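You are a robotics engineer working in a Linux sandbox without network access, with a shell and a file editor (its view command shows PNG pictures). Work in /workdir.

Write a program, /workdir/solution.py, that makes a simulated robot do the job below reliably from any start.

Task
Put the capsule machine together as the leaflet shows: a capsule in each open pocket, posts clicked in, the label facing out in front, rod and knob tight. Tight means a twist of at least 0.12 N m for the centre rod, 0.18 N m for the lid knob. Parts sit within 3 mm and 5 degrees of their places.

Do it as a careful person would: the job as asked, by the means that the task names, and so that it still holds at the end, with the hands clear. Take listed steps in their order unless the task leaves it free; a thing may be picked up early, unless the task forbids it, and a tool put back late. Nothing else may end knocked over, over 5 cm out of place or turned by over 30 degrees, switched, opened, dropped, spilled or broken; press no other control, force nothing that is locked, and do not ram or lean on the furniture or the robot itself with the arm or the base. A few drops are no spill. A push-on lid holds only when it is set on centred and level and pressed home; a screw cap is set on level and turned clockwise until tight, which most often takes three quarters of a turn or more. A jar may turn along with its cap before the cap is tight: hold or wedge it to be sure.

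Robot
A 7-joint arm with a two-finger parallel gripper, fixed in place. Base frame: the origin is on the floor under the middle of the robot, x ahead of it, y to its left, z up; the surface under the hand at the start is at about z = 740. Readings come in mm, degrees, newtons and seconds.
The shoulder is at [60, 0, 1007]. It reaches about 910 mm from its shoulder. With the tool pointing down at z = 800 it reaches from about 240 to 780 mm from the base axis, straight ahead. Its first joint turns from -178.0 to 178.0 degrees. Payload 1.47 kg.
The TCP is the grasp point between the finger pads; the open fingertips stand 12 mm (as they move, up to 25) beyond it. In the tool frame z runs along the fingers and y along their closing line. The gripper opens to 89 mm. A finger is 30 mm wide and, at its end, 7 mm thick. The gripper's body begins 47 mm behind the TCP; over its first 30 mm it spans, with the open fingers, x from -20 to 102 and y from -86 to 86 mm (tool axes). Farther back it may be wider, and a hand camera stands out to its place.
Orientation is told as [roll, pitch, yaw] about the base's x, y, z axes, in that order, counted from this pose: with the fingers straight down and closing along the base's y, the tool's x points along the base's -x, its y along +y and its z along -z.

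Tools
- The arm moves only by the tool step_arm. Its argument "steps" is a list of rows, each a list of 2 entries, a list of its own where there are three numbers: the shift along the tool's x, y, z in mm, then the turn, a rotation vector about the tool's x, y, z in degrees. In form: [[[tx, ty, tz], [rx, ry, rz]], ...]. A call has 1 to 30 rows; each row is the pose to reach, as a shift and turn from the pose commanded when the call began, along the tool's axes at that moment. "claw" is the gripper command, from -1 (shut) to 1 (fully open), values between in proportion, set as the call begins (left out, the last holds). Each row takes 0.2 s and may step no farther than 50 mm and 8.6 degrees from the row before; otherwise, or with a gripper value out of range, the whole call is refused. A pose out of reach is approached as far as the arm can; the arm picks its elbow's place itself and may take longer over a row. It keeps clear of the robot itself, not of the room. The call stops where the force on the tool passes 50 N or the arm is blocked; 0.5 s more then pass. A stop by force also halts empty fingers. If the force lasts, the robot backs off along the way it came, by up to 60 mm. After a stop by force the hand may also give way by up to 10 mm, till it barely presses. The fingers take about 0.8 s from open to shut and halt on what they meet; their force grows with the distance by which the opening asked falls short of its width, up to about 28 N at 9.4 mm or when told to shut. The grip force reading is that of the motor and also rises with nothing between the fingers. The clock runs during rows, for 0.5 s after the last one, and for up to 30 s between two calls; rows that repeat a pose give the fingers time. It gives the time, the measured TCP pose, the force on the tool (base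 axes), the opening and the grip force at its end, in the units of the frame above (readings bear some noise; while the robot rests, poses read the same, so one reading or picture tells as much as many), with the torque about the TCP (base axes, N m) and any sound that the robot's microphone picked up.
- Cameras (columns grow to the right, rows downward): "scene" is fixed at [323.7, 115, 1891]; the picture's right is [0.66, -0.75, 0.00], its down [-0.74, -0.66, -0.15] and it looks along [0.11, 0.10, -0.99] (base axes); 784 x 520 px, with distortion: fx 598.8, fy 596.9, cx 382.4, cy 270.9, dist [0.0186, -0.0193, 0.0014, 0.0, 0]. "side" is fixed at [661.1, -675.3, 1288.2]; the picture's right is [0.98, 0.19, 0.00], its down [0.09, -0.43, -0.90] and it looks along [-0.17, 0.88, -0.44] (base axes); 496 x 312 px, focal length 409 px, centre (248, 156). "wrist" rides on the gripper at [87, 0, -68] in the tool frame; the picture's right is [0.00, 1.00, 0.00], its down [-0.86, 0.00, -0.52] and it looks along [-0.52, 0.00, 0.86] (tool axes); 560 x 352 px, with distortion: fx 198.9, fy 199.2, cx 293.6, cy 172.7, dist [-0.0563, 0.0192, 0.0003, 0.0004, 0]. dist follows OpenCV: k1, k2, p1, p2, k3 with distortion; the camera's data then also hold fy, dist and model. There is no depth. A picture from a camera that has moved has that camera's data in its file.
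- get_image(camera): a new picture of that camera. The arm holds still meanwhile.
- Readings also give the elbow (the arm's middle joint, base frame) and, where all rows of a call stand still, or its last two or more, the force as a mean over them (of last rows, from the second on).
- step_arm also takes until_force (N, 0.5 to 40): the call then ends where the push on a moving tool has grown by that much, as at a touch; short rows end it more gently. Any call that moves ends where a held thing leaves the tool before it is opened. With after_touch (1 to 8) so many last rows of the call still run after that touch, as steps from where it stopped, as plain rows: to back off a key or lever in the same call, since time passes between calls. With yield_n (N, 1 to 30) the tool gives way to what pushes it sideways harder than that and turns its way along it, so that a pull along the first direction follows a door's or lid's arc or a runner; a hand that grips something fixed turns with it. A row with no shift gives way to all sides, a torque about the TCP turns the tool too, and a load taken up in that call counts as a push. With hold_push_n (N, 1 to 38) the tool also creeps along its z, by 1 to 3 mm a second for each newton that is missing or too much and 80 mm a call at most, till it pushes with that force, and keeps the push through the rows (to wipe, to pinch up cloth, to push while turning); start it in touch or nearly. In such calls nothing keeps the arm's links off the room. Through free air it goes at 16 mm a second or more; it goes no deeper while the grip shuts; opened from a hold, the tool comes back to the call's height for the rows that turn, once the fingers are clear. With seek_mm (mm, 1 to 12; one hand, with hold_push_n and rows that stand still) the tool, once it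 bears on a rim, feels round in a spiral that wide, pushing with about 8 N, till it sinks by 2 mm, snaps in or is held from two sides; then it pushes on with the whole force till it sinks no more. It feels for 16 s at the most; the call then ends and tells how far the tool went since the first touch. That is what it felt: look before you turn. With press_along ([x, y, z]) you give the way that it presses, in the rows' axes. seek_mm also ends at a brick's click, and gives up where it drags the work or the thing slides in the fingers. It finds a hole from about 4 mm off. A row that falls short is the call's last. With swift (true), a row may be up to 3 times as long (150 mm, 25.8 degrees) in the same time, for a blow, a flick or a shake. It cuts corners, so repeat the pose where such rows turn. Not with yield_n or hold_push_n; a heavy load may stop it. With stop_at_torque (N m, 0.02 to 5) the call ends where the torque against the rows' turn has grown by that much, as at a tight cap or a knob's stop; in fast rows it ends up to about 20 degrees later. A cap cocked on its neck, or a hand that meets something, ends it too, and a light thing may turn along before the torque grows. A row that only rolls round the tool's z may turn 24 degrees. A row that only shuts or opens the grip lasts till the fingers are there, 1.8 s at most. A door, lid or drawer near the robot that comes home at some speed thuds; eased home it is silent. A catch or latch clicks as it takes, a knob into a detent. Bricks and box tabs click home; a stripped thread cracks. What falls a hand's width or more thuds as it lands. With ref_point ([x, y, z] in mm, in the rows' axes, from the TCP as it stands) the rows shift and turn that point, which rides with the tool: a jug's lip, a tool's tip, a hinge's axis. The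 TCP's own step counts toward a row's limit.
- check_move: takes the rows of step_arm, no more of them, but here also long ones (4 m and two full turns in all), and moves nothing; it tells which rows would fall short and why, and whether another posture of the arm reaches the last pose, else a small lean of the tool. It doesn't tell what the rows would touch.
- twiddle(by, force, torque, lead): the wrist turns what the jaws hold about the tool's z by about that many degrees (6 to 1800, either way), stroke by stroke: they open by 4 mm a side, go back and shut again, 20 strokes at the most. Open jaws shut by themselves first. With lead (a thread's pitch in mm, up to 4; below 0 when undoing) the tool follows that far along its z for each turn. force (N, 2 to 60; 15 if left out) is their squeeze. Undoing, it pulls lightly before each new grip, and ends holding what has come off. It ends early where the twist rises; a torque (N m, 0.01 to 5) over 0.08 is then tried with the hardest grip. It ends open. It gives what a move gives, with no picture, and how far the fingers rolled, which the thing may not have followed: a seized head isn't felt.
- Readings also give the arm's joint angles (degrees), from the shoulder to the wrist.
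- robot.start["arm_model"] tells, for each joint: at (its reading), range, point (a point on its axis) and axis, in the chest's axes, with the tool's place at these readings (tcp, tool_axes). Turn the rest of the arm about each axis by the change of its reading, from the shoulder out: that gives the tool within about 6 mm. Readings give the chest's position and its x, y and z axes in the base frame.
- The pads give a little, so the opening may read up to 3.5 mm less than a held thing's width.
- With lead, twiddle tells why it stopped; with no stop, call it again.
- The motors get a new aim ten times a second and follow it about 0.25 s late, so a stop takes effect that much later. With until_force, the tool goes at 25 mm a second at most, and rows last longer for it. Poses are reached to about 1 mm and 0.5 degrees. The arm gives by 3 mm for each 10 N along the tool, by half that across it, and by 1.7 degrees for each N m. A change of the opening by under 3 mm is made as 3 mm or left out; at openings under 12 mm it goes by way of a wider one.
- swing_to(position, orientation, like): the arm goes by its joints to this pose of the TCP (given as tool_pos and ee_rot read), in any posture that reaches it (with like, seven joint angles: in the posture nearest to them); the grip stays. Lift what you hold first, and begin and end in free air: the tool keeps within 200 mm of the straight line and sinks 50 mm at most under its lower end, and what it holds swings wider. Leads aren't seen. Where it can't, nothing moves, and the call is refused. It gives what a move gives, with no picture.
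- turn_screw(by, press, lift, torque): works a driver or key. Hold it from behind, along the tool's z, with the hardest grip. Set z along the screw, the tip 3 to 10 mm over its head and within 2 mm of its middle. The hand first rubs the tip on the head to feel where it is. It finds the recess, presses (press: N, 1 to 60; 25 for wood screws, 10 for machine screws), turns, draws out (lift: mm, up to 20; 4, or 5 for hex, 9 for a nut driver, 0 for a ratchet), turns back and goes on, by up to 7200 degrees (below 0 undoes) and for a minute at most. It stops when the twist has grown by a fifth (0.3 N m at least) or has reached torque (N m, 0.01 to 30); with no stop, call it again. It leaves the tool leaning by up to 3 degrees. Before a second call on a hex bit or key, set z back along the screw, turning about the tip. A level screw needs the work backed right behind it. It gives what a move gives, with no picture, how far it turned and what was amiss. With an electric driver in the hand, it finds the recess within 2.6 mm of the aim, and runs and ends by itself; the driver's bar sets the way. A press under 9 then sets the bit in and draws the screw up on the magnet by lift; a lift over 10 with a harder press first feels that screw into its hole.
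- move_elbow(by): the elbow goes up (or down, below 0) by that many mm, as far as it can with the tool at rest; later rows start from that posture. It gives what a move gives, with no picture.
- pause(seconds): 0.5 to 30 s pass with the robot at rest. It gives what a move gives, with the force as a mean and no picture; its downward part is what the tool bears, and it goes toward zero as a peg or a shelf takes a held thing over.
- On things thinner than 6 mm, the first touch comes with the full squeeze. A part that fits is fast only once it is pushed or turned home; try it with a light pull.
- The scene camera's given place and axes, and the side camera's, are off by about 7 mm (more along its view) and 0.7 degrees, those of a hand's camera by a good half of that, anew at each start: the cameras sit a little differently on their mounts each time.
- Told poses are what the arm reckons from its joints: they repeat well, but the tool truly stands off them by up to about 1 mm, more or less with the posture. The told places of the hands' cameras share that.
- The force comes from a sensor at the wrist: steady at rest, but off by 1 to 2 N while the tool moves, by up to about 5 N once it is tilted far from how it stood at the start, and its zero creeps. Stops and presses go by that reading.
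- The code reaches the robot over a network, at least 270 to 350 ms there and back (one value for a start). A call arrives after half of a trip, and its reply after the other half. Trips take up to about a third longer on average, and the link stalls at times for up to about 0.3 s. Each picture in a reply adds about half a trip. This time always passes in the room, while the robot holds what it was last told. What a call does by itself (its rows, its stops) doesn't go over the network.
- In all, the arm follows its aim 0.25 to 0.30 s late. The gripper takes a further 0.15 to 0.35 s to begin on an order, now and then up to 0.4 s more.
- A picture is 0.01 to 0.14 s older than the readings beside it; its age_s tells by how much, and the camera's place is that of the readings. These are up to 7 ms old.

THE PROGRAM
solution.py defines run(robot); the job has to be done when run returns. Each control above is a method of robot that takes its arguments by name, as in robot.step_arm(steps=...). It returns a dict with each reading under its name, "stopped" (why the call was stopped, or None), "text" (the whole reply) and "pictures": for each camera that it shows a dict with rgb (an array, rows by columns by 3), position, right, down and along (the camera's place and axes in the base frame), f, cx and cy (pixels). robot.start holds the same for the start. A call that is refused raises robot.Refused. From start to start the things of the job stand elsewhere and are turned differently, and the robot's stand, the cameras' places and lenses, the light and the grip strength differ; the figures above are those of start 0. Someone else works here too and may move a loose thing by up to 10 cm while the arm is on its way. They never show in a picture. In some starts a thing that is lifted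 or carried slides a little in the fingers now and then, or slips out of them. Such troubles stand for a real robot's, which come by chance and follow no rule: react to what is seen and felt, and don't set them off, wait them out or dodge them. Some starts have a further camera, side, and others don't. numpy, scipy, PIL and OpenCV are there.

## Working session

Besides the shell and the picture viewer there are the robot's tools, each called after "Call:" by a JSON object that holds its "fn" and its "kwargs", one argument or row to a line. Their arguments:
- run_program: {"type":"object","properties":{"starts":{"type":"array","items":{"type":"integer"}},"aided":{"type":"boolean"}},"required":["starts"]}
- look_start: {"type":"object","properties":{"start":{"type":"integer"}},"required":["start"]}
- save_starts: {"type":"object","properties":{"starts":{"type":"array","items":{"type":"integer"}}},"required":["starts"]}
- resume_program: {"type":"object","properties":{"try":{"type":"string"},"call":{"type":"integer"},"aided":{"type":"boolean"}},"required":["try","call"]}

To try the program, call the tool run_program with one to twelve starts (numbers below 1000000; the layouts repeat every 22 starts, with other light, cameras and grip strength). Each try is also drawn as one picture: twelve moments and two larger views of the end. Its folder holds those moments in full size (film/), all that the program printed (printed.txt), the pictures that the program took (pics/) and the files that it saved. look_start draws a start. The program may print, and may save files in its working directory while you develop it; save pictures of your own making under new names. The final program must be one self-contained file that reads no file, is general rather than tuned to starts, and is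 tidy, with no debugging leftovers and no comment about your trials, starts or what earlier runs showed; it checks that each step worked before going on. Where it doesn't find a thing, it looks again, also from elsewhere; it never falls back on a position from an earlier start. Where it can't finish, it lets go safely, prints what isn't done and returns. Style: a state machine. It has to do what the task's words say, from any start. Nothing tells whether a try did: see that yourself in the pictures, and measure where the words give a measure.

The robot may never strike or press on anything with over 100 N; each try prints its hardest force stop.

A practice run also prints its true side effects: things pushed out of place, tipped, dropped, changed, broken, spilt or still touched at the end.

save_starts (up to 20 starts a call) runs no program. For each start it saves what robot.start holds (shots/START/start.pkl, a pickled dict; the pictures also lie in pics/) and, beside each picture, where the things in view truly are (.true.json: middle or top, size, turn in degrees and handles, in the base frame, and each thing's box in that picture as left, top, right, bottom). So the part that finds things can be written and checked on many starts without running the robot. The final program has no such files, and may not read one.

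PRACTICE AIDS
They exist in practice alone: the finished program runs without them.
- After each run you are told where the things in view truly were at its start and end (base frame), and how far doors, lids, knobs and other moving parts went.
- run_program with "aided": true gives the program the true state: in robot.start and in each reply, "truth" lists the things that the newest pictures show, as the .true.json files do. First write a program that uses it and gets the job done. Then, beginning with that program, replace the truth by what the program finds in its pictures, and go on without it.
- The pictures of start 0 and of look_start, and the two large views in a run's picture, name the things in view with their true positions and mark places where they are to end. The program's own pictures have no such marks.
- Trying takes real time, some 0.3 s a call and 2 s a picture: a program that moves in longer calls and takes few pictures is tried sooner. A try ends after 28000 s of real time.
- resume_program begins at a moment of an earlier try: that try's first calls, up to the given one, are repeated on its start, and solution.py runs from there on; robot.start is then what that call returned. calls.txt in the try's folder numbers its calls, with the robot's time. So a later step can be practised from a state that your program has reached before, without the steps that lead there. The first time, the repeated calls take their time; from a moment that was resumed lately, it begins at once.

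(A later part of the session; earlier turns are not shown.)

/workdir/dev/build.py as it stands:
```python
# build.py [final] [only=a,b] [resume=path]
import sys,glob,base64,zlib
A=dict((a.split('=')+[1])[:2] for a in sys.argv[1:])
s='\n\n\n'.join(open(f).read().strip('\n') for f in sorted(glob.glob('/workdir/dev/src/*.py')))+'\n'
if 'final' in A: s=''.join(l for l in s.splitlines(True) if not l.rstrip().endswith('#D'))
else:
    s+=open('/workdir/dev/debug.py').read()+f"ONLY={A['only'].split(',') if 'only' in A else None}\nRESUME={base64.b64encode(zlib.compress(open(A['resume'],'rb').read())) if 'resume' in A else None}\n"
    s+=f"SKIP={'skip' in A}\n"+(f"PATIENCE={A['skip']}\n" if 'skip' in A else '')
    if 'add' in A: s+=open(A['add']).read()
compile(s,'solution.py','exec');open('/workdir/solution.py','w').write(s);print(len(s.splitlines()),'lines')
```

```bash
cd /workdir && python3 dev/build.py final && python3 dev/names.py; cut -c1-150 runs/040_start177/log.txt | head -70; grep -n -A1 -B1 '^$' solution.py | awk -F'[-:]' 'BEGIN{c=0} /^[0-9]+:$/{c++; if(c>2) print "blank run at", $1; next} {c=0}'; grep -n -B3 "^# -----" solution.py | grep -v -- "^--" | cut -c1-60 | awk 'NR%4==2'
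```

```text
2487 lines
unused globals ['run']
long lines []
476@1116 === plain pane 1
482@1124 machine q 0.62 [-0.3 0.3 0.0 / 0.0 0.0 -0.1]
482@1124 search 0.79 [276.5 597.9 755.1 / -8.5 5.9 49.9]
488@1140 confirm 0.82 [276.7 598.4 755.0 / -7.9 5.9 50.4]
488@1140 plan grip [-0.0 0.0 99.5 / 0.0 -0.0 0.0] pinch [ 0. 13.] 
492@1149 body q 0.78 rack [0.3 0.4 0.0 / 0.0 0.0 0.0]
492@1149 close q 0.78 change [-1.0 -2.6 0.4 / -1.8 -0.0 0.1] at [275.2 601.3 755.0 / 6.1 -6.0 -129.5]
498@1161 grip w 2.8 F [0.7, -0.5, 0.0] miss [0.5 0.2 0. ]
499@1163 lifted F [0.2, 0.0, -0.4]
504@1178 settled 0.0 fit [0.0 0.0 0.0 / 0.0 0.0 0.0]
513@1195 inhand q -0.00 [0.0 -0.0 0.0 / 0.0 0.0 -0.0] slid q -0.03 [0.0 -0.0 0.0 / 0.0 0.0 -0.0] w 2.8
513@1195 body q 0.79 machine body [0.6 -0.1 0.0 / 0.0 0.0 0.1]
516@1207 sunk [0.4 -0.4 0.6 / 0.5 0.0 0.2] F [0.4, -0.2, 0.3] M [0.06, 0.04, -0.06]
520@1213 body q 0.79 machine body [-0.6 -0.1 0.0 / 0.0 0.0 -0.1]
520@1213 placed q 0.97 [-0.2 -0.3 0.0 / 0.0 0.0 0.3]
523@1220 top -0.1 F [0.3, 0.3, 0.9] lean 0
525@1224 === plain pane 2
525@1224 plan grip [-0.0 0.0 99.5 / 0.0 -0.0 0.0] pinch [ 0. 13.] 
531@1234 body q 0.92 rack [0.1 0.3 0.0 / 0.0 0.0 0.0]
531@1234 close q 0.85 change [-1.1 -0.6 -0.0 / -1.0 -0.0 0.2] at [246.8 628.3 748.0 / -5.0 -0.0 -129.1]
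537@1246 grip w 2.8 F [0.4, 0.1, 0.2] miss [-0.1  0.  -0. ]
538@1247 lifted F [0.1, 0.5, -0.8]
542@1256 inhand q -0.00 [-0.0 -0.0 -0.0 / -0.0 0.0 -0.0] slid q -0.08 [-0.0 -0.0 -0.0 / -0.0 0.0 -0.0] w 2.8
542@1256 body q 0.87 machine body [0.2 0.4 0.0 / 0.0 0.0 -0.0]
545@1268 sunk [-0.6 -0.1 0.0 / -0.2 -0.0 0.2] F [-0.1, 0.1, 0.4] M [0.02, -0.04, -0.03]
549@1273 body q 0.86 machine body [-0.2 -0.2 0.0 / 0.0 0.0 -0.1]
549@1273 placed q 0.97 [-0.4 -0.2 0.0 / 0.0 0.0 0.5]
552@1280 top -0.2 F [0.1, 0.3, 0.8] lean 0
554@1284 === plain pane 3
554@1284 plan grip [-0.0 0.0 99.5 / 0.0 -0.0 0.0] pinch [ 0. 13.] 
560@1292 body q 0.95 rack [0.0 -0.3 0.0 / 0.0 0.0 -0.0]
560@1292 close q 0.85 change [-1.1 -3.1 -0.1 / -2.6 0.0 -0.1] at [216.4 652.3 748.0 / -5.8 -0.0 -129.2]
560@1292 plan grip [-0.0 0.0 99.5 / 0.0 -0.0 0.0] pinch [ 0. 13.] 
566@1304 grip w 2.8 F [0.4, -0.2, -0.4] miss [-0.3 -0.5  0.3]
567@1306 lifted F [0.2, 0.3, -1.1]
571@1314 inhand q -0.00 [-0.0 -0.0 0.0 / -0.0 0.0 0.0] slid q -0.09 [-0.0 -0.0 -1.2 / -0.0 0.0 0.0] w 2.8
571@1314 body q 0.76 machine body [0.1 -0.1 0.0 / 0.0 0.0 0.1]
574@1326 sunk [0.1 -0.6 0.2 / 0.1 0.0 -0.1] F [0.4, 0.2, 0.0] M [-0.07, 0.04, -0.03]
578@1331 body q 0.90 machine body [-0.1 0.0 0.0 / 0.0 0.0 -0.1]
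578@1331 placed q 0.99 [0.2 -0.5 0.0 / 0.0 0.0 -0.0]
581@1338 top -0.2 F [0.5, 0.3, 0.3] lean 0
583@1342 === lid
583@1342 plan grip [0.3 -0.2 41.6 / 0.0 25.0 144.0] pinch [-9. 18.] 
587@1349 close q 0.99 change [-0.0 0.7 0.0 / 0.0 0.0 0.0] at [839.1 102.7 740.0 / 0.0 0.0 55.4]
594@1363 plan grip [-0.3 -0.2 41.6 / 0.0 25.0 36.0] pinch [-9. 18.] 
596@1366 close q 0.97 change [0.1 -0.0 0.0 / 0.0 0.0 -0.0] at [839.0 102.8 740.0 / 0.0 0.0 145.4]
600@1374 grip w 38.1 F [0.5, -0.1, -0.1] miss [0.  0.1 0.1]
601@1376 lifted F [0.2, 0.3, -2.0]
605@1385 inhand q 0.80 [-0.1 0.0 -0.0 / -0.2 0.2 0.0] slid q 0.74 [-0.2 -0.0 0.0 / -0.2 0.0 0.0] w 38.1
607@1393 sunk [-0.7 0.2 -0.0 / -0.1 0.2 0.1] F [1.3, 0.9, -0.9] M [0.05, 0.0, 0.0]
611@1399 placed q 0.97 [-0.7 0.0 0.0 / 0.0 0.0 0.1]
611@1399 === lid knob
617@1410 tip q 0.75 [-0.6 -0.2 -0.3 / 0.0 0.0 -0.0]
617@1410 plan grip [-0.0 0.0 28.8 / 0.0 -0.0 0.0] pinch [ 0. 16.] 
620@1418 close q 0.72 change [0.6 -0.7 0.0 / 0.0 0.0 -0.0] at [474.3 73.6 740.0 / 0.0 0.0 -165.0]
624@1426 grip w 27.6 F [0.3, 0.6, 0.2] miss [-0.  -0.3 -0.3]
625@1427 lifted F [0.2, 0.1, -0.6]
629@1434 inhand q 0.75 [-0.2 -0.1 -0.1 / 0.0 0.0 0.0] slid q 0.67 [-0.1 -0.1 -0.3 / 0.0 0.0 0.0] w 27.6
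631@1440 sunk [0.2 0.2 11.3 / -0.1 -0.3 -0.0] F [-0.1, 0.1, -0.8] M [-0.1, 0.06, -0.02]
633@1443 sunk [0.7 -0.1 11.0 / 0.1 0.5 -0.0] F [0.6, 0.6, -1.0] M [-0.1, 0.07, -0.01]
635@1446 sunk [0.4 -1.2 12.4 / 0.0 -0.2 -0.0] F [0.4, 0.7, -0.1] M [-0.12, 0.07, -0.02]
637@1449 sunk [-1.2 -0.2 12.3 / -0.1 -0.2 -0.0] F [0.6, 0.4, 0.1] M [-0.08, 0.1, -0.02]
639@1453 sunk [-0.8 1.2 12.3 / -0.1 0.1 0.1] F [0.4, 0.5, 0.0] M [-0.04, 0.04, -0.01]
641@1457 sunk [1.4 0.2 4.3 / -0.1 0.1 0.1] F [1.0, 0.5, -0.2] M [-0.01, 0.05, -0.02]
642@1520 twiddle 988.9 mean force: [0.4, 0.48, -0.3] | fingers rolled: 900.0 | strokes: 7
643@1549   ! twiddle mean force: [0.49, 0.45, 0.04] | fingers rolled: 222.0 | strokes: 4 | stopped: the twist at the wrist rose to the torque asked fo
643@1549 twiddle 988.5 mean force: [0.49, 0.45, 0.04] | fingers rolled: 222.0 | strokes: 4 | stopped: the twist at the wrist rose to the torque asked 
650@1561 top -0.1 F [0.2, 0.6, 0.9] lean 0
665@1586 torques [0.0, 0.08, 0.09, 0.05, -0.09, 0.01, 0.02, 0.15, 0.32] zero -0.01 -0.02 -> 0.32
lid knob: tight at 0.32 N m
21-
99-
362-
504-
725-
876-
998-
1257-
1410-
1515-
1809-        return pose, quality
```

```bash
cd /workdir && grep -n -B4 "the state machine" dev/src/7_job.py | head -30; ls dev/src; wc -l solution.py
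```

```text
300-            pose = max(flips(part.shape, pose)[::3], key=lambda flip: mark_match(pictures, part.shape, flip))
301-        log(f"confirm {quality:.2f} {pose is not None and show(pose)}", pictures, [(part.shape, pose)] * (pose is not None))  #D
302-        return pose, quality
303-
304:# ---------------------------------------------------------------- the state machine
1_geom.py
2_models.py
3_vision.py
4_find.py
5_arm.py
6_plan.py
7_job.py
2487 solution.py
```

```bash
cd /workdir && sed -i '303s/^$/\n/' dev/src/7_job.py && sed -n 298,310p dev/src/7_job.py && cp -r dev/src dev/src_v10 && python3 dev/build.py final && python3 dev/names.py; wc -l solution.py; cp solution.py dev/final_v10.py; grep -n "#D\|open(" solution.py | head; df -h /workdir | tail -1
```

```text
            pose = max(flips(PANE, pose), key=worth)
        if part.shape in MARKS and pose is not None:
            pose = max(flips(part.shape, pose)[::3], key=lambda flip: mark_match(pictures, part.shape, flip))
        log(f"confirm {quality:.2f} {pose is not None and show(pose)}", pictures, [(part.shape, pose)] * (pose is not None))  #D
        return pose, quality


# ---------------------------------------------------------------- the state machine

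PATIENCE = 16    # setbacks with one part before the job is given up
HOVER = 16.0    # height over the first rim at which a carried part is measured
PECKS = [np.zeros(3), *(radius * heading(360 * k / count + 180 * (k % 2))
                        for radius, count in ((0.9, 4), (1.5, 8), (2.4, 12)) for k in range(count))]
2488 lines
unused globals ['run']
long lines []
2488 solution.py
/dev/vda        252G  5.0G   77G   7% /
```

Call:
{"fn": "run_program", "kwargs": {
  "starts": [186,187,188,189,190,191,192,193,194,195,196,197]
}}

```text
start 186: the program ran to its end; ended at 1371 s after 574 calls; force stops 0; side effects: none; picture: runs/041_start186/film.png
truly, at the start (base frame, mm): machine body middle [486.0, -201.0, 790.0], turned -93.0 degrees; coin drawer middle [352.0, -352.0, 777.0], turned 96.0 degrees; coin mechanism middle [309.0, -163.0, 769.0], turned 176.0 degrees; deck plate middle [585.0, -19.0, 754.0], turned -81.0 degrees; capsule wheel middle [394.0, -19.0, 755.0], turned -160.0 degrees; brush plate middle [478.0, -346.0, 762.0], turned -116.0 degrees; toy capsule middle [335.0, -514.0, 756.0], turned 129.0 degrees; toy capsule middle [439.0, -614.0, 756.0], turned -60.0 degrees; toy capsule middle [454.0, -529.0, 756.0], turned 6.0 degrees; plain pane middle [617.0, 212.0, 797.0], turned -6.0 degrees; plain pane middle [613.0, 174.0, 797.0], turned -6.0 degrees; plain pane middle [609.0, 136.0, 797.0], turned -6.0 degrees; front pane middle [605.0, 98.0, 797.0], turned -6.0 degrees; machine lid middle [654.0, -553.0, 753.0], turned 9.0 degrees; corner post middle [497.0, 220.0, 806.0], turned -96.0 degrees; corner post middle [491.0, 166.0, 806.0], turned -96.0 degrees
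truly, at the end (base frame, mm): machine body middle [486.0, -201.0, 790.0], turned -93.0 degrees; coin drawer middle [479.0, -168.0, 788.0], turned 87.0 degrees; coin mechanism middle [412.0, -167.0, 811.0], turned -93.0 degrees; capsule wheel middle [490.0, -201.0, 854.0], turned 178.0 degrees; brush plate middle [488.0, -239.0, 858.0], turned -93.0 degrees; toy capsule middle [525.0, -203.0, 855.0], turned -143.0 degrees; toy capsule middle [491.0, -166.0, 855.0], turned -62.0 degrees; toy capsule middle [453.0, -200.0, 855.0], turned 34.0 degrees; plain pane middle [493.0, -131.0, 889.0], turned -3.0 degrees; plain pane middle [560.0, -205.0, 889.0], turned -92.0 degrees; plain pane middle [487.0, -272.0, 889.0], turned -3.0 degrees; front pane middle [417.0, -198.0, 889.0], turned -93.0 degrees; machine lid middle [490.0, -201.0, 946.0], turned 87.0 degrees; corner post middle [557.0, -275.0, 884.0], turned -93.0 degrees; corner post middle [415.0, -269.0, 884.0], turned -93.0 degrees; corner post middle [563.0, -133.0, 884.0], turned -93.0 degrees
centre rod: tight at 0.17 N m
lid knob: tight at 0.31 N m
The capsule machine is assembled.

start 187: the program ran to its end; ended at 1422 s after 584 calls; force stops 0; side effects: none; picture: runs/041_start187/film.png
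truly, at the start (base frame, mm): machine body middle [548.0, 325.0, 790.0], turned -139.0 degrees; coin drawer middle [784.0, 290.0, 777.0], turned 46.0 degrees; coin mechanism middle [474.0, 171.0, 769.0], turned 30.0 degrees; deck plate middle [499.0, 536.0, 754.0], turned -46.0 degrees; capsule wheel middle [385.0, 228.0, 755.0], turned -134.0 degrees; brush plate middle [547.0, 100.0, 755.0], turned -51.0 degrees; toy capsule middle [651.0, 89.0, 756.0], turned -48.0 degrees; toy capsule middle [729.0, 128.0, 756.0], turned -7.0 degrees; toy capsule middle [613.0, -20.0, 756.0], turned -48.0 degrees; plain pane middle [219.0, 628.0, 797.0], turned 60.0 degrees; plain pane middle [252.0, 609.0, 797.0], turned 60.0 degrees; plain pane middle [284.0, 590.0, 797.0], turned 60.0 degrees; front pane middle [317.0, 570.0, 797.0], turned 60.0 degrees; machine lid middle [911.0, 143.0, 753.0], turned -39.0 degrees; corner post middle [162.0, 522.0, 806.0], turned -30.0 degrees; corner post middle [209.0, 494.0, 806.0], turned -30.0 degrees
truly, at the end (base frame, mm): machine body middle [548.0, 324.0, 790.0], turned -139.0 degrees; coin drawer middle [567.0, 353.0, 788.0], turned 41.0 degrees; coin mechanism middle [521.0, 401.0, 811.0], turned -139.0 degrees; deck plate middle [550.0, 322.0, 848.0], turned -139.0 degrees; capsule wheel middle [550.0, 322.0, 854.0], turned -49.0 degrees; brush plate middle [521.0, 298.0, 858.0], turned -139.0 degrees; toy capsule middle [573.0, 296.0, 855.0], turned -83.0 degrees; toy capsule middle [576.0, 347.0, 855.0], turned 18.0 degrees; toy capsule middle [527.0, 348.0, 855.0], turned 53.0 degrees; plain pane middle [603.0, 368.0, 890.0], turned -49.0 degrees; plain pane middle [596.0, 268.0, 889.0], turned 41.0 degrees; plain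 pane middle [496.0, 276.0, 889.0], turned -49.0 degrees; front pane middle [503.0, 376.0, 890.0], turned -139.0 degrees; machine lid middle [549.0, 324.0, 946.0], turned 41.0 degrees; corner post middle [542.0, 222.0, 884.0], turned -49.0 degrees; corner post middle [449.0, 330.0, 884.0], turned -49.0 degrees
centre rod: tight at 0.20 N m
front pane: it was put down for a new grip
front pane: it was put down for a new grip
lid knob: tight at 0.27 N m
The capsule machine is assembled.

start 188: the program ran to its end; ended at 1299 s after 516 calls; force stops 0; side effects: none; picture: runs/041_start188/film.png
truly, at the start (base frame, mm): machine body middle [503.0, 262.0, 790.0], turned -47.0 degrees; coin drawer middle [665.0, 338.0, 777.0], turned -43.0 degrees; coin mechanism middle [564.0, 106.0, 769.0], turned -124.0 degrees; deck plate middle [466.0, 475.0, 754.0], turned -122.0 degrees; capsule wheel middle [310.0, 345.0, 755.0], turned 113.0 degrees; brush plate middle [390.0, 134.0, 755.0], turned 51.0 degrees; toy capsule middle [605.0, -24.0, 756.0], turned -42.0 degrees; toy capsule middle [636.0, -124.0, 756.0], turned -69.0 degrees; toy capsule middle [681.0, -27.0, 756.0], turned -73.0 degrees; plain pane middle [273.0, 649.0, 797.0], turned 35.0 degrees; plain pane middle [295.0, 618.0, 797.0], turned 35.0 degrees; plain pane middle [317.0, 587.0, 797.0], turned 35.0 degrees; front pane middle [338.0, 555.0, 797.0], turned 35.0 degrees; machine lid middle [845.0, 90.0, 753.0], turned 57.0 degrees; corner post middle [177.0, 577.0, 806.0], turned -55.0 degrees; corner post middle [209.0, 532.0, 806.0], turned -55.0 degrees
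truly, at the end (base frame, mm): machine body middle [503.0, 262.0, 790.0], turned -47.0 degrees; coin drawer middle [475.0, 279.0, 788.0], turned -47.0 degrees; coin mechanism middle [428.0, 232.0, 811.0], turned -47.0 degrees; deck plate middle [505.0, 265.0, 848.0], turned -47.0 degrees; capsule wheel middle [505.0, 264.0, 854.0], turned 133.0 degrees; brush plate middle [531.0, 237.0, 858.0], turned -47.0 degrees; toy capsule middle [480.0, 239.0, 855.0], turned -14.0 degrees; toy capsule middle [532.0, 288.0, 855.0], turned 4.0 degrees; toy capsule middle [481.0, 290.0, 855.0], turned -120.0 degrees; plain pane middle [457.0, 315.0, 889.0], turned 44.0 degrees; plain pane middle [557.0, 313.0, 889.0], turned -47.0 degrees; plain pane middle [554.0, 212.0, 890.0], turned 43.0 degrees; front pane middle [454.0, 215.0, 889.0], turned -46.0 degrees; machine lid middle [506.0, 265.0, 946.0], turned 133.0 degrees; corner post middle [606.0, 261.0, 884.0], turned -47.0 degrees; corner post middle [502.0, 164.0, 884.0], turned -47.0 degrees
centre rod: tight at 0.21 N m
lid knob: tight at 0.35 N m
The capsule machine is assembled.

start 189: the program ran to its end; ended at 1367 s after 560 calls; force stops 0; side effects: none; picture: runs/041_start189/film.png
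truly, at the start (base frame, mm): machine body middle [500.0, -149.0, 790.0], turned -176.0 degrees; coin drawer middle [304.0, -182.0, 777.0], turned 76.0 degrees; coin mechanism middle [381.0, -282.0, 769.0], turned 9.0 degrees; deck plate middle [561.0, 28.0, 754.0], turned -95.0 degrees; capsule wheel middle [364.0, 21.0, 755.0], turned -98.0 degrees; brush plate middle [566.0, -265.0, 755.0], turned -95.0 degrees; toy capsule middle [266.0, -439.0, 756.0], turned -174.0 degrees; toy capsule middle [389.0, -516.0, 756.0], turned -87.0 degrees; toy capsule middle [296.0, -378.0, 756.0], turned -85.0 degrees; plain pane middle [540.0, 285.0, 797.0], turned 13.0 degrees; plain pane middle [549.0, 248.0, 797.0], turned 13.0 degrees; plain pane middle [557.0, 211.0, 797.0], turned 13.0 degrees; front pane middle [565.0, 174.0, 797.0], turned 13.0 degrees; machine lid middle [549.0, -588.0, 753.0], turned -169.0 degrees; corner post middle [424.0, 255.0, 806.0], turned -77.0 degrees; corner post middle [436.0, 201.0, 806.0], turned -77.0 degrees
truly, at the end (base frame, mm): machine body middle [500.0, -149.0, 790.0], turned -176.0 degrees; coin drawer middle [531.0, -138.0, 788.0], turned -176.0 degrees; coin mechanism middle [525.0, -72.0, 811.0], turned -176.0 degrees; deck plate middle [500.0, -152.0, 848.0], turned -176.0 degrees; capsule wheel middle [500.0, -153.0, 854.0], turned -86.0 degrees; brush plate middle [462.0, -155.0, 858.0], turned -176.0 degrees; toy capsule middle [535.0, -150.0, 855.0], turned -109.0 degrees; toy capsule middle [501.0, -189.0, 855.0], turned -82.0 degrees; toy capsule middle [497.0, -118.0, 855.0], turned 39.0 degrees; plain pane middle [540.0, 285.0, 797.0], turned 13.0 degrees; plain pane middle [282.0, -172.0, 741.0], turned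 -23.0 degrees; plain pane middle [430.0, -157.0, 889.0], turned -86.0 degrees; front pane middle [496.0, -81.0, 889.0], turned -176.0 degrees; machine lid middle [549.0, -588.0, 753.0], turned -169.0 degrees; corner post middle [434.0, -228.0, 884.0], turned -86.0 degrees; corner post middle [424.0, -86.0, 884.0], turned 4.0 degrees
centre rod: tight at 0.18 N m
post 2: it slipped out of the fingers
post 2: it does not show in its place
plain pane 2: it slipped out of the fingers
plain pane 2: it lies flat and was slid along
plain pane 2: it lies flat and was slid along
plain pane 2: the arm was stopped as it rose: 
plain pane 2: the arm was stopped as it rose: 
plain pane 2: the arm was stopped as it rose: 
plain pane 2: the arm was stopped as it rose: 
plain pane 2: the arm was stopped as it rose: 
plain pane 2: the arm was stopped as it rose: 
plain pane 2: the arm was stopped as it rose: 
plain pane 2: the arm was stopped as it rose: 
plain pane 2: the arm was stopped as it rose: 
plain pane 2: the arm was stopped as it rose: 
plain pane 2: the arm was stopped as it rose: 
plain pane 2: the arm was stopped as it rose: 
plain pane 2: the arm was stopped as it rose: 
plain pane 2: the arm was stopped as it rose: 
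Not done: plain pane 2, plain pane 3, lid, lid knob

start 190: the program ran to its end; ended at 1431 s after 578 calls; force stops 0; side effects: none; picture: runs/041_start190/film.png
truly, at the start (base frame, mm): machine body middle [449.0, -233.0, 790.0], turned -84.0 degrees; coin drawer middle [287.0, -181.0, 777.0], turned 178.0 degrees; coin mechanism middle [381.0, -400.0, 769.0], turned 99.0 degrees; deck plate middle [537.0, -36.0, 754.0], turned -96.0 degrees; capsule wheel middle [388.0, -37.0, 755.0], turned -103.0 degrees; brush plate middle [646.0, -392.0, 755.0], turned -79.0 degrees; toy capsule middle [253.0, -466.0, 756.0], turned -93.0 degrees; toy capsule middle [271.0, -539.0, 756.0], turned -121.0 degrees; toy capsule middle [467.0, -580.0, 756.0], turned 85.0 degrees; plain pane middle [467.0, 230.0, 797.0], turned -7.0 degrees; plain pane middle [462.0, 192.0, 797.0], turned -7.0 degrees; plain pane middle [457.0, 154.0, 797.0], turned -7.0 degrees; front pane middle [452.0, 116.0, 797.0], turned -7.0 degrees; machine lid middle [608.0, -546.0, 753.0], turned 177.0 degrees; corner post middle [347.0, 240.0, 806.0], turned -97.0 degrees; corner post middle [340.0, 186.0, 806.0], turned -97.0 degrees
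truly, at the end (base frame, mm): machine body middle [449.0, -233.0, 790.0], turned -84.0 degrees; coin drawer middle [437.0, -201.0, 787.0], turned 96.0 degrees; coin mechanism middle [371.0, -212.0, 811.0], turned -84.0 degrees; deck plate middle [452.0, -233.0, 848.0], turned -84.0 degrees; capsule wheel middle [452.0, -233.0, 854.0], turned -84.0 degrees; brush plate middle [456.0, -270.0, 858.0], turned -84.0 degrees; toy capsule middle [416.0, -237.0, 855.0], turned -42.0 degrees; toy capsule middle [487.0, -229.0, 855.0], turned -10.0 degrees; toy capsule middle [447.0, -198.0, 855.0], turned 61.0 degrees; plain pane middle [443.0, -162.0, 889.0], turned 6.0 degrees; plain pane middle [523.0, -225.0, 890.0], turned -84.0 degrees; plain pane middle [460.0, -304.0, 889.0], turned 6.0 degrees; front pane middle [381.0, -241.0, 889.0], turned -84.0 degrees; machine lid middle [452.0, -233.0, 946.0], turned 96.0 degrees; corner post middle [389.0, -311.0, 884.0], turned -173.0 degrees; corner post middle [515.0, -154.0, 884.0], turned -174.0 degrees
centre rod: tight at 0.18 N m
lid: it slipped out of the fingers
lid knob: tight at 0.32 N m
The capsule machine is assembled.

start 191: the program ran to its end; ended at 1336 s after 552 calls; force stops 0; side effects: none; picture: runs/041_start191/film.png
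truly, at the start (base frame, mm): machine body middle [505.0, 230.0, 790.0], turned 56.0 degrees; coin drawer middle [557.0, 1.0, 777.0], turned -127.0 degrees; coin mechanism middle [698.0, -163.0, 769.0], turned 147.0 degrees; deck plate middle [449.0, 420.0, 754.0], turned -44.0 degrees; capsule wheel middle [322.0, 312.0, 755.0], turned -45.0 degrees; brush plate middle [614.0, 347.0, 755.0], turned 1.0 degrees; toy capsule middle [633.0, -85.0, 756.0], turned 141.0 degrees; toy capsule middle [774.0, -119.0, 756.0], turned -8.0 degrees; toy capsule middle [748.0, 65.0, 756.0], turned -25.0 degrees; plain pane middle [354.0, 653.0, 797.0], turned 38.0 degrees; plain pane middle [377.0, 624.0, 797.0], turned 38.0 degrees; plain pane middle [401.0, 594.0, 797.0], turned 38.0 degrees; front pane middle [424.0, 564.0, 797.0], turned 38.0 degrees; machine lid middle [929.0, -6.0, 753.0], turned -14.0 degrees; corner post middle [262.0, 576.0, 806.0], turned -52.0 degrees; corner post middle [296.0, 533.0, 806.0], turned -52.0 degrees
truly, at the end (base frame, mm): machine body middle [505.0, 230.0, 790.0], turned 56.0 degrees; coin drawer middle [495.0, 198.0, 788.0], turned -124.0 degrees; coin mechanism middle [552.0, 163.0, 811.0], turned 56.0 degrees; deck plate middle [502.0, 232.0, 848.0], turned 56.0 degrees; capsule wheel middle [502.0, 232.0, 854.0], turned -34.0 degrees; brush plate middle [523.0, 263.0, 858.0], turned 56.0 degrees; toy capsule middle [533.0, 211.0, 855.0], turned 108.0 degrees; toy capsule middle [474.0, 251.0, 855.0], turned 3.0 degrees; toy capsule middle [482.0, 202.0, 855.0], turned 31.0 degrees; plain pane middle [463.0, 172.0, 889.0], turned -34.0 degrees; plain pane middle [444.0, 271.0, 889.0], turned 56.0 degrees; plain pane middle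 [543.0, 290.0, 889.0], turned -34.0 degrees; front pane middle [562.0, 192.0, 889.0], turned 56.0 degrees; machine lid middle [504.0, 232.0, 946.0], turned 56.0 degrees; corner post middle [484.0, 330.0, 884.0], turned -34.0 degrees; corner post middle [601.0, 250.0, 884.0], turned -34.0 degrees
centre rod: tight at 0.18 N m
plain pane 3: the arm was stopped as it rose: 
lid knob: tight at 0.27 N m
The capsule machine is assembled.

start 192: the program ran to its end; ended at 1335 s after 557 calls; force stops 0; side effects: none; picture: runs/041_start192/film.png
truly, at the start (base frame, mm): machine body middle [506.0, 198.0, 790.0], turned -37.0 degrees; coin drawer middle [626.0, 91.0, 777.0], turned -54.0 degrees; coin mechanism middle [528.0, 29.0, 769.0], turned -121.0 degrees; deck plate middle [521.0, 454.0, 754.0], turned 58.0 degrees; capsule wheel middle [379.0, 331.0, 755.0], turned -54.0 degrees; brush plate middle [661.0, 317.0, 755.0], turned 51.0 degrees; toy capsule middle [652.0, -46.0, 756.0], turned -73.0 degrees; toy capsule middle [689.0, -96.0, 756.0], turned -67.0 degrees; toy capsule middle [716.0, 13.0, 756.0], turned -70.0 degrees; plain pane middle [326.0, 614.0, 797.0], turned 52.0 degrees; plain pane middle [356.0, 591.0, 797.0], turned 52.0 degrees; plain pane middle [386.0, 567.0, 797.0], turned 52.0 degrees; front pane middle [415.0, 543.0, 797.0], turned 52.0 degrees; machine lid middle [875.0, 82.0, 753.0], turned 163.0 degrees; corner post middle [255.0, 517.0, 806.0], turned -38.0 degrees; corner post middle [298.0, 483.0, 806.0], turned -38.0 degrees
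truly, at the end (base frame, mm): machine body middle [506.0, 198.0, 790.0], turned -37.0 degrees; coin drawer middle [475.0, 209.0, 788.0], turned -37.0 degrees; coin mechanism middle [437.0, 155.0, 811.0], turned -37.0 degrees; deck plate middle [508.0, 199.0, 848.0], turned -37.0 degrees; brush plate middle [539.0, 176.0, 858.0], turned -37.0 degrees; toy capsule middle [487.0, 171.0, 855.0], turned -51.0 degrees; toy capsule middle [529.0, 229.0, 855.0], turned 31.0 degrees; toy capsule middle [479.0, 222.0, 855.0], turned -107.0 degrees; plain pane middle [452.0, 243.0, 889.0], turned 53.0 degrees; plain pane middle [551.0, 256.0, 890.0], turned -37.0 degrees; plain pane middle [564.0, 156.0, 889.0], turned 53.0 degrees; front pane middle [465.0, 143.0, 889.0], turned -37.0 degrees; machine lid middle [509.0, 200.0, 946.0], turned 143.0 degrees; corner post middle [607.0, 214.0, 884.0], turned -37.0 degrees; corner post middle [522.0, 100.0, 884.0], turned -37.0 degrees; corner post middle [494.0, 299.0, 884.0], turned -37.0 degrees
centre rod: tight at 0.18 N m
plain pane 1: it does not show in its place
lid knob: tight at 0.33 N m
The capsule machine is assembled.

start 193: the program ran to its end; ended at 1332 s after 533 calls; force stops 0; side effects: none; picture: runs/041_start193/film.png
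truly, at the start (base frame, mm): machine body middle [491.0, -165.0, 790.0], turned -71.0 degrees; coin drawer middle [453.0, -368.0, 777.0], turned 8.0 degrees; coin mechanism middle [331.0, -186.0, 769.0], turned 47.0 degrees; deck plate middle [608.0, 55.0, 754.0], turned -92.0 degrees; capsule wheel middle [374.0, 49.0, 755.0], turned -116.0 degrees; brush plate middle [660.0, -175.0, 755.0], turned -7.0 degrees; toy capsule middle [372.0, -367.0, 756.0], turned -84.0 degrees; toy capsule middle [424.0, -528.0, 756.0], turned -53.0 degrees; toy capsule middle [321.0, -438.0, 756.0], turned -105.0 degrees; plain pane middle [593.0, 282.0, 797.0], turned 1.0 degrees; plain pane middle [594.0, 244.0, 797.0], turned 1.0 degrees; plain pane middle [594.0, 206.0, 797.0], turned 1.0 degrees; front pane middle [595.0, 168.0, 797.0], turned 1.0 degrees; machine lid middle [720.0, -501.0, 753.0], turned -158.0 degrees; corner post middle [473.0, 276.0, 806.0], turned -89.0 degrees; corner post middle [474.0, 221.0, 806.0], turned -89.0 degrees
truly, at the end (base frame, mm): machine body middle [492.0, -165.0, 790.0], turned -71.0 degrees; coin drawer middle [472.0, -138.0, 788.0], turned -71.0 degrees; coin mechanism middle [410.0, -161.0, 811.0], turned -72.0 degrees; deck plate middle [494.0, -164.0, 848.0], turned -72.0 degrees; capsule wheel middle [493.0, -164.0, 854.0], turned -72.0 degrees; brush plate middle [505.0, -200.0, 858.0], turned -72.0 degrees; toy capsule middle [528.0, -153.0, 855.0], turned 6.0 degrees; toy capsule middle [482.0, -130.0, 855.0], turned -67.0 degrees; toy capsule middle [460.0, -176.0, 855.0], turned -57.0 degrees; plain pane middle [472.0, -98.0, 889.0], turned 19.0 degrees; plain pane middle [562.0, -142.0, 889.0], turned -71.0 degrees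; plain pane middle [517.0, -232.0, 889.0], turned 19.0 degrees; front pane middle [427.0, -188.0, 889.0], turned -71.0 degrees; machine lid middle [495.0, -164.0, 946.0], turned -71.0 degrees; corner post middle [584.0, -209.0, 884.0], turned -71.0 degrees; corner post middle [449.0, -254.0, 884.0], turned -161.0 degrees
centre rod: tight at 0.17 N m
lid knob: tight at 0.37 N m
The capsule machine is assembled.

start 194: the program ran to its end; ended at 1333 s after 550 calls; force stops 0; side effects: none; picture: runs/041_start194/film.png
truly, at the start (base frame, mm): machine body middle [564.0, 348.0, 790.0], turned -39.0 degrees; coin drawer middle [482.0, 199.0, 777.0], turned 17.0 degrees; coin mechanism middle [640.0, 129.0, 769.0], turned -22.0 degrees; deck plate middle [490.0, 525.0, 754.0], turned -47.0 degrees; capsule wheel middle [384.0, 416.0, 755.0], turned -50.0 degrees; brush plate middle [772.0, 200.0, 755.0], turned -66.0 degrees; toy capsule middle [609.0, 54.0, 756.0], turned -33.0 degrees; toy capsule middle [705.0, 27.0, 756.0], turned -36.0 degrees; toy capsule middle [737.0, 89.0, 756.0], turned 135.0 degrees; plain pane middle [301.0, 658.0, 797.0], turned 31.0 degrees; plain pane middle [320.0, 625.0, 797.0], turned 31.0 degrees; plain pane middle [340.0, 592.0, 797.0], turned 31.0 degrees; front pane middle [359.0, 560.0, 797.0], turned 31.0 degrees; machine lid middle [921.0, 116.0, 753.0], turned 136.0 degrees; corner post middle [200.0, 593.0, 806.0], turned -59.0 degrees; corner post middle [228.0, 545.0, 806.0], turned -59.0 degrees
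truly, at the end (base frame, mm): machine body middle [564.0, 348.0, 790.0], turned -39.0 degrees; coin drawer middle [533.0, 361.0, 788.0], turned -38.0 degrees; coin mechanism middle [493.0, 307.0, 811.0], turned -39.0 degrees; deck plate middle [566.0, 349.0, 848.0], turned -39.0 degrees; capsule wheel middle [566.0, 348.0, 854.0], turned -39.0 degrees; brush plate middle [595.0, 325.0, 858.0], turned -39.0 degrees; toy capsule middle [544.0, 319.0, 855.0], turned 6.0 degrees; toy capsule middle [538.0, 370.0, 855.0], turned -76.0 degrees; toy capsule middle [589.0, 375.0, 855.0], turned -173.0 degrees; plain pane middle [509.0, 394.0, 890.0], turned 52.0 degrees; plain pane middle [610.0, 405.0, 889.0], turned -39.0 degrees; plain pane middle [621.0, 306.0, 889.0], turned 52.0 degrees; front pane middle [521.0, 294.0, 889.0], turned -39.0 degrees; machine lid middle [566.0, 349.0, 946.0], turned 141.0 degrees; corner post middle [665.0, 361.0, 884.0], turned -128.0 degrees; corner post middle [576.0, 250.0, 884.0], turned -39.0 degrees
centre rod: tight at 0.18 N m
lid knob: tight at 0.27 N m
The capsule machine is assembled.

start 195: the program ran to its end; ended at 1698 s after 692 calls; force stops 0; side effects: none; picture: runs/041_start195/film.png
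truly, at the start (base frame, mm): machine body middle [558.0, 334.0, 790.0], turned -45.0 degrees; coin drawer middle [767.0, -140.0, 777.0], turned -144.0 degrees; coin mechanism middle [577.0, 132.0, 769.0], turned -48.0 degrees; deck plate middle [464.0, 524.0, 754.0], turned 37.0 degrees; capsule wheel middle [357.0, 382.0, 755.0], turned -41.0 degrees; brush plate middle [675.0, 231.0, 766.0], turned -88.0 degrees; toy capsule middle [549.0, 26.0, 756.0], turned -142.0 degrees; toy capsule middle [718.0, -63.0, 756.0], turned -36.0 degrees; toy capsule middle [681.0, 65.0, 756.0], turned -43.0 degrees; plain pane middle [303.0, 672.0, 797.0], turned 45.0 degrees; plain pane middle [329.0, 645.0, 797.0], turned 45.0 degrees; plain pane middle [356.0, 618.0, 797.0], turned 45.0 degrees; front pane middle [383.0, 591.0, 797.0], turned 45.0 degrees; machine lid middle [805.0, 147.0, 753.0], turned 136.0 degrees; corner post middle [220.0, 585.0, 806.0], turned -45.0 degrees; corner post middle [259.0, 546.0, 806.0], turned -45.0 degrees
truly, at the end (base frame, mm): machine body middle [558.0, 334.0, 790.0], turned -45.0 degrees; coin drawer middle [528.0, 350.0, 788.0], turned -45.0 degrees; coin mechanism middle [483.0, 302.0, 811.0], turned -45.0 degrees; deck plate middle [561.0, 336.0, 848.0], turned -45.0 degrees; capsule wheel middle [561.0, 335.0, 854.0], turned -44.0 degrees; brush plate middle [588.0, 309.0, 858.0], turned -45.0 degrees; toy capsule middle [536.0, 308.0, 855.0], turned -111.0 degrees; toy capsule middle [535.0, 360.0, 855.0], turned -82.0 degrees; toy capsule middle [587.0, 360.0, 855.0], turned 18.0 degrees; plain pane middle [509.0, 386.0, 889.0], turned 45.0 degrees; plain pane middle [610.0, 387.0, 890.0], turned -45.0 degrees; plain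 pane middle [611.0, 286.0, 889.0], turned 45.0 degrees; front pane middle [510.0, 284.0, 889.0], turned -45.0 degrees; machine lid middle [560.0, 336.0, 946.0], turned 135.0 degrees; corner post middle [660.0, 336.0, 884.0], turned -44.0 degrees; corner post middle [560.0, 235.0, 884.0], turned -45.0 degrees
deck plate: it does not go in
deck plate: it does not go in
deck plate: it was put down for a new grip
centre rod: tight at 0.19 N m
plain pane 1: it slipped out of the fingers
lid knob: tight at 0.31 N m
The capsule machine is assembled.

start 196: the program ran to its end; ended at 1940 s after 853 calls; force stops 0; side effects: none; picture: runs/041_start196/film.png
truly, at the start (base frame, mm): machine body middle [550.0, -193.0, 790.0], turned -94.0 degrees; coin drawer middle [430.0, -402.0, 777.0], turned 1.0 degrees; coin mechanism middle [320.0, -286.0, 769.0], turned 129.0 degrees; deck plate middle [580.0, -2.0, 754.0], turned -104.0 degrees; capsule wheel middle [371.0, -59.0, 755.0], turned 165.0 degrees; brush plate middle [533.0, -324.0, 758.0], turned 83.0 degrees; toy capsule middle [329.0, -530.0, 756.0], turned 39.0 degrees; toy capsule middle [316.0, -591.0, 756.0], turned -113.0 degrees; toy capsule middle [509.0, -495.0, 756.0], turned -85.0 degrees; plain pane middle [560.0, 235.0, 797.0], turned 0.0 degrees; plain pane middle [561.0, 197.0, 797.0], turned 0.0 degrees; plain pane middle [561.0, 159.0, 797.0], turned 0.0 degrees; front pane middle [561.0, 121.0, 797.0], turned 0.0 degrees; machine lid middle [703.0, -537.0, 753.0], turned -45.0 degrees; corner post middle [440.0, 230.0, 806.0], turned -90.0 degrees; corner post middle [441.0, 175.0, 806.0], turned -90.0 degrees
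truly, at the end (base frame, mm): machine body middle [549.0, -193.0, 790.0], turned -94.0 degrees; coin drawer middle [543.0, -158.0, 788.0], turned -93.0 degrees; coin mechanism middle [476.0, -158.0, 811.0], turned -94.0 degrees; deck plate middle [552.0, -193.0, 848.0], turned -94.0 degrees; capsule wheel middle [553.0, -193.0, 854.0], turned 175.0 degrees; brush plate middle [550.0, -231.0, 858.0], turned -94.0 degrees; toy capsule middle [517.0, -191.0, 855.0], turned 66.0 degrees; toy capsule middle [590.0, -197.0, 855.0], turned -41.0 degrees; toy capsule middle [556.0, -159.0, 855.0], turned -134.0 degrees; plain pane middle [558.0, -122.0, 889.0], turned -4.0 degrees; plain pane middle [623.0, -198.0, 889.0], turned -94.0 degrees; plain pane middle [548.0, -264.0, 889.0], turned -4.0 degrees; front pane middle [481.0, -187.0, 889.0], turned -93.0 degrees; machine lid middle [553.0, -193.0, 946.0], turned -94.0 degrees; corner post middle [618.0, -268.0, 884.0], turned -94.0 degrees; corner post middle [477.0, -259.0, 884.0], turned -94.0 degrees
capsule wheel: it slipped out of the fingers
capsule wheel: it slipped out of the fingers
capsule wheel: it does not go in
centre rod: tight at 0.18 N m
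post 1: it slipped out of the fingers
post 1: it does not go in
front pane: it slipped out of the fingers
front pane: it lies flat and was slid along
lid knob: tight at 0.32 N m
The capsule machine is assembled.

start 197: the program ran to its end; ended at 2639 s after 979 calls; force stops 0; side effects: none; picture: runs/041_start197/film.png
truly, at the start (base frame, mm): machine body middle [543.0, -178.0, 790.0], turned -77.0 degrees; coin drawer middle [342.0, -259.0, 777.0], turned 79.0 degrees; coin mechanism middle [319.0, -132.0, 769.0], turned -108.0 degrees; deck plate middle [544.0, 14.0, 754.0], turned 22.0 degrees; capsule wheel middle [316.0, 13.0, 755.0], turned -69.0 degrees; brush plate middle [538.0, -338.0, 767.0], turned -76.0 degrees; toy capsule middle [356.0, -401.0, 756.0], turned -66.0 degrees; toy capsule middle [308.0, -556.0, 756.0], turned -109.0 degrees; toy capsule middle [401.0, -521.0, 756.0], turned -39.0 degrees; plain pane middle [556.0, 248.0, 797.0], turned -3.0 degrees; plain pane middle [554.0, 210.0, 797.0], turned -3.0 degrees; plain pane middle [552.0, 172.0, 797.0], turned -3.0 degrees; front pane middle [550.0, 134.0, 797.0], turned -3.0 degrees; machine lid middle [662.0, -524.0, 753.0], turned -137.0 degrees; corner post middle [436.0, 249.0, 806.0], turned -93.0 degrees; corner post middle [433.0, 194.0, 806.0], turned -93.0 degrees
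truly, at the end (base frame, mm): machine body middle [543.0, -178.0, 790.0], turned -77.0 degrees; coin drawer middle [526.0, -148.0, 788.0], turned 103.0 degrees; coin mechanism middle [463.0, -166.0, 811.0], turned -77.0 degrees; deck plate middle [546.0, -178.0, 848.0], turned -77.0 degrees; capsule wheel middle [546.0, -178.0, 854.0], turned -77.0 degrees; brush plate middle [554.0, -215.0, 858.0], turned -77.0 degrees; toy capsule middle [539.0, -143.0, 855.0], turned -84.0 degrees; toy capsule middle [581.0, -170.0, 855.0], turned -22.0 degrees; toy capsule middle [511.0, -186.0, 855.0], turned -164.0 degrees; plain pane middle [530.0, -108.0, 889.0], turned 13.0 degrees; plain pane middle [614.0, -161.0, 889.0], turned -77.0 degrees; plain pane middle [563.0, -246.0, 889.0], turned 13.0 degrees; front pane middle [477.0, -194.0, 889.0], turned -77.0 degrees; machine lid middle [547.0, -178.0, 946.0], turned -77.0 degrees; corner post middle [631.0, -230.0, 884.0], turned -76.0 degrees; corner post middle [493.0, -262.0, 884.0], turned -77.0 degrees
coin drawer: it does not go in
coin mechanism: it slipped out of the fingers
coin mechanism: what looked like it is something else
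coin mechanism: what looked like it is something else
coin mechanism: what looked like it is something else
coin mechanism: it was put down for a new grip
coin mechanism: what looked like it is something else
coin mechanism: it was put down for a new grip
coin mechanism: it was put down for a new grip
coin mechanism: it slipped out of the fingers
coin mechanism: what looked like it is something else
coin mechanism: it was put down for a new grip
coin mechanism: it was put down for a new grip
coin mechanism: the fingers shut to 0.0 mm instead of 28.6 mm
capsule wheel: it slipped out of the fingers
centre rod: tight at 0.18 N m
lid knob: tight at 0.29 N m
The capsule machine is assembled.
```

```bash
cd /workdir && cat runs/041_start189/calls.txt | sed -n 440,580p | cut -c1-220
```

```text
440 1097.5 s get_image
441 1102.3 s swing_to
442 1102.7 s get_image
443 1106.8 s swing_to
444 1107.2 s get_image
445 1110.0 s swing_to
446 1110.4 s get_image
447 1112.9 s step_arm
448 1114.1 s step_arm
449 1116.9 s step_arm
450 1118.3 s step_arm
451 1120.3 s step_arm
452 1121.9 s step_arm
453 1123.4 s step_arm
454 1126.1 s step_arm
455 1131.1 s step_arm
456 1132.4 s step_arm
457 1132.8 s get_image
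458 1134.4 s step_arm
459 1141.3 s step_arm
460 1144.2 s step_arm
461 1145.7 s step_arm
462 1147.4 s step_arm
463 1149.7 s step_arm
464 1150.1 s get_image
465 1152.5 s step_arm
466 1153.8 s step_arm
467 1156.5 s step_arm
468 1158.0 s step_arm
469 1160.2 s step_arm
470 1161.5 s step_arm
471 1165.1 s swing_to
472 1166.8 s step_arm
473 1167.2 s get_image
474 1170.0 s swing_to
475 1170.4 s get_image
476 1172.9 s step_arm
477 1174.0 s step_arm
478 1176.9 s step_arm
479 1178.4 s step_arm
480 1180.4 s step_arm
481 1182.2 s step_arm
482 1183.7 s step_arm
483 1186.5 s step_arm
484 1190.6 s step_arm
485 1192.1 s step_arm
486 1194.0 s step_arm
487 1196.2 s step_arm
488 1198.9 s swing_to
489 1199.2 s get_image
490 1202.0 s swing_to
491 1202.4 s get_image
492 1204.4 s swing_to
493 1204.8 s get_image
494 1209.9 s swing_to
495 1210.2 s get_image
496 1213.7 s swing_to
497 1214.1 s get_image
498 1217.7 s swing_to
499 1218.0 s get_image
500 1233.7 s swing_to
501 1236.6 s step_arm
502 1237.0 s get_image
503 1238.5 s step_arm
504 1241.6 s swing_to
505 1244.5 s step_arm
506 1244.8 s get_image
507 1246.4 s step_arm
508 1249.7 s swing_to
509 1252.6 s step_arm
510 1253.0 s get_image
511 1257.4 s step_arm
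512 1258.9 s step_arm
513 1262.8 s swing_to
514 1270.8 s step_arm
515 1275.4 s step_arm
516 1279.3 s step_arm
517 1281.6 s step_arm
518 1283.1 s step_arm
519 1284.3 s step_arm
520 1286.6 s swing_to
521 1287.0 s get_image
522 1289.0 s swing_to
523 1289.4 s get_image
524 1291.3 s swing_to
525 1291.8 s get_image
526 1296.6 s swing_to
527 1299.5 s step_arm
528 1299.8 s get_image
529 1301.3 s step_arm
530 1304.3 s swing_to
531 1306.2 s step_arm
532 1306.6 s get_image
533 1308.0 s step_arm
534 1311.5 s swing_to
535 1313.4 s step_arm
536 1313.8 s get_image
537 1322.0 s step_arm
538 1324.1 s swing_to
539 1328.8 s step_arm
540 1332.7 s step_arm
541 1336.6 s step_arm
542 1340.5 s step_arm
543 1342.3 s step_arm
544 1344.1 s step_arm
545 1345.3 s step_arm
546 1346.8 s step_arm
547 1348.2 s step_arm
548 1349.7 s step_arm
549 1351.2 s step_arm
550 1352.7 s step_arm
551 1354.2 s step_arm
552 1355.7 s step_arm
553 1357.1 s step_arm
554 1358.7 s step_arm
555 1360.2 s step_arm
556 1361.6 s step_arm
557 1363.0 s step_arm
558 1364.5 s step_arm
559 1365.9 s step_arm
560 1367.0 s step_arm
```

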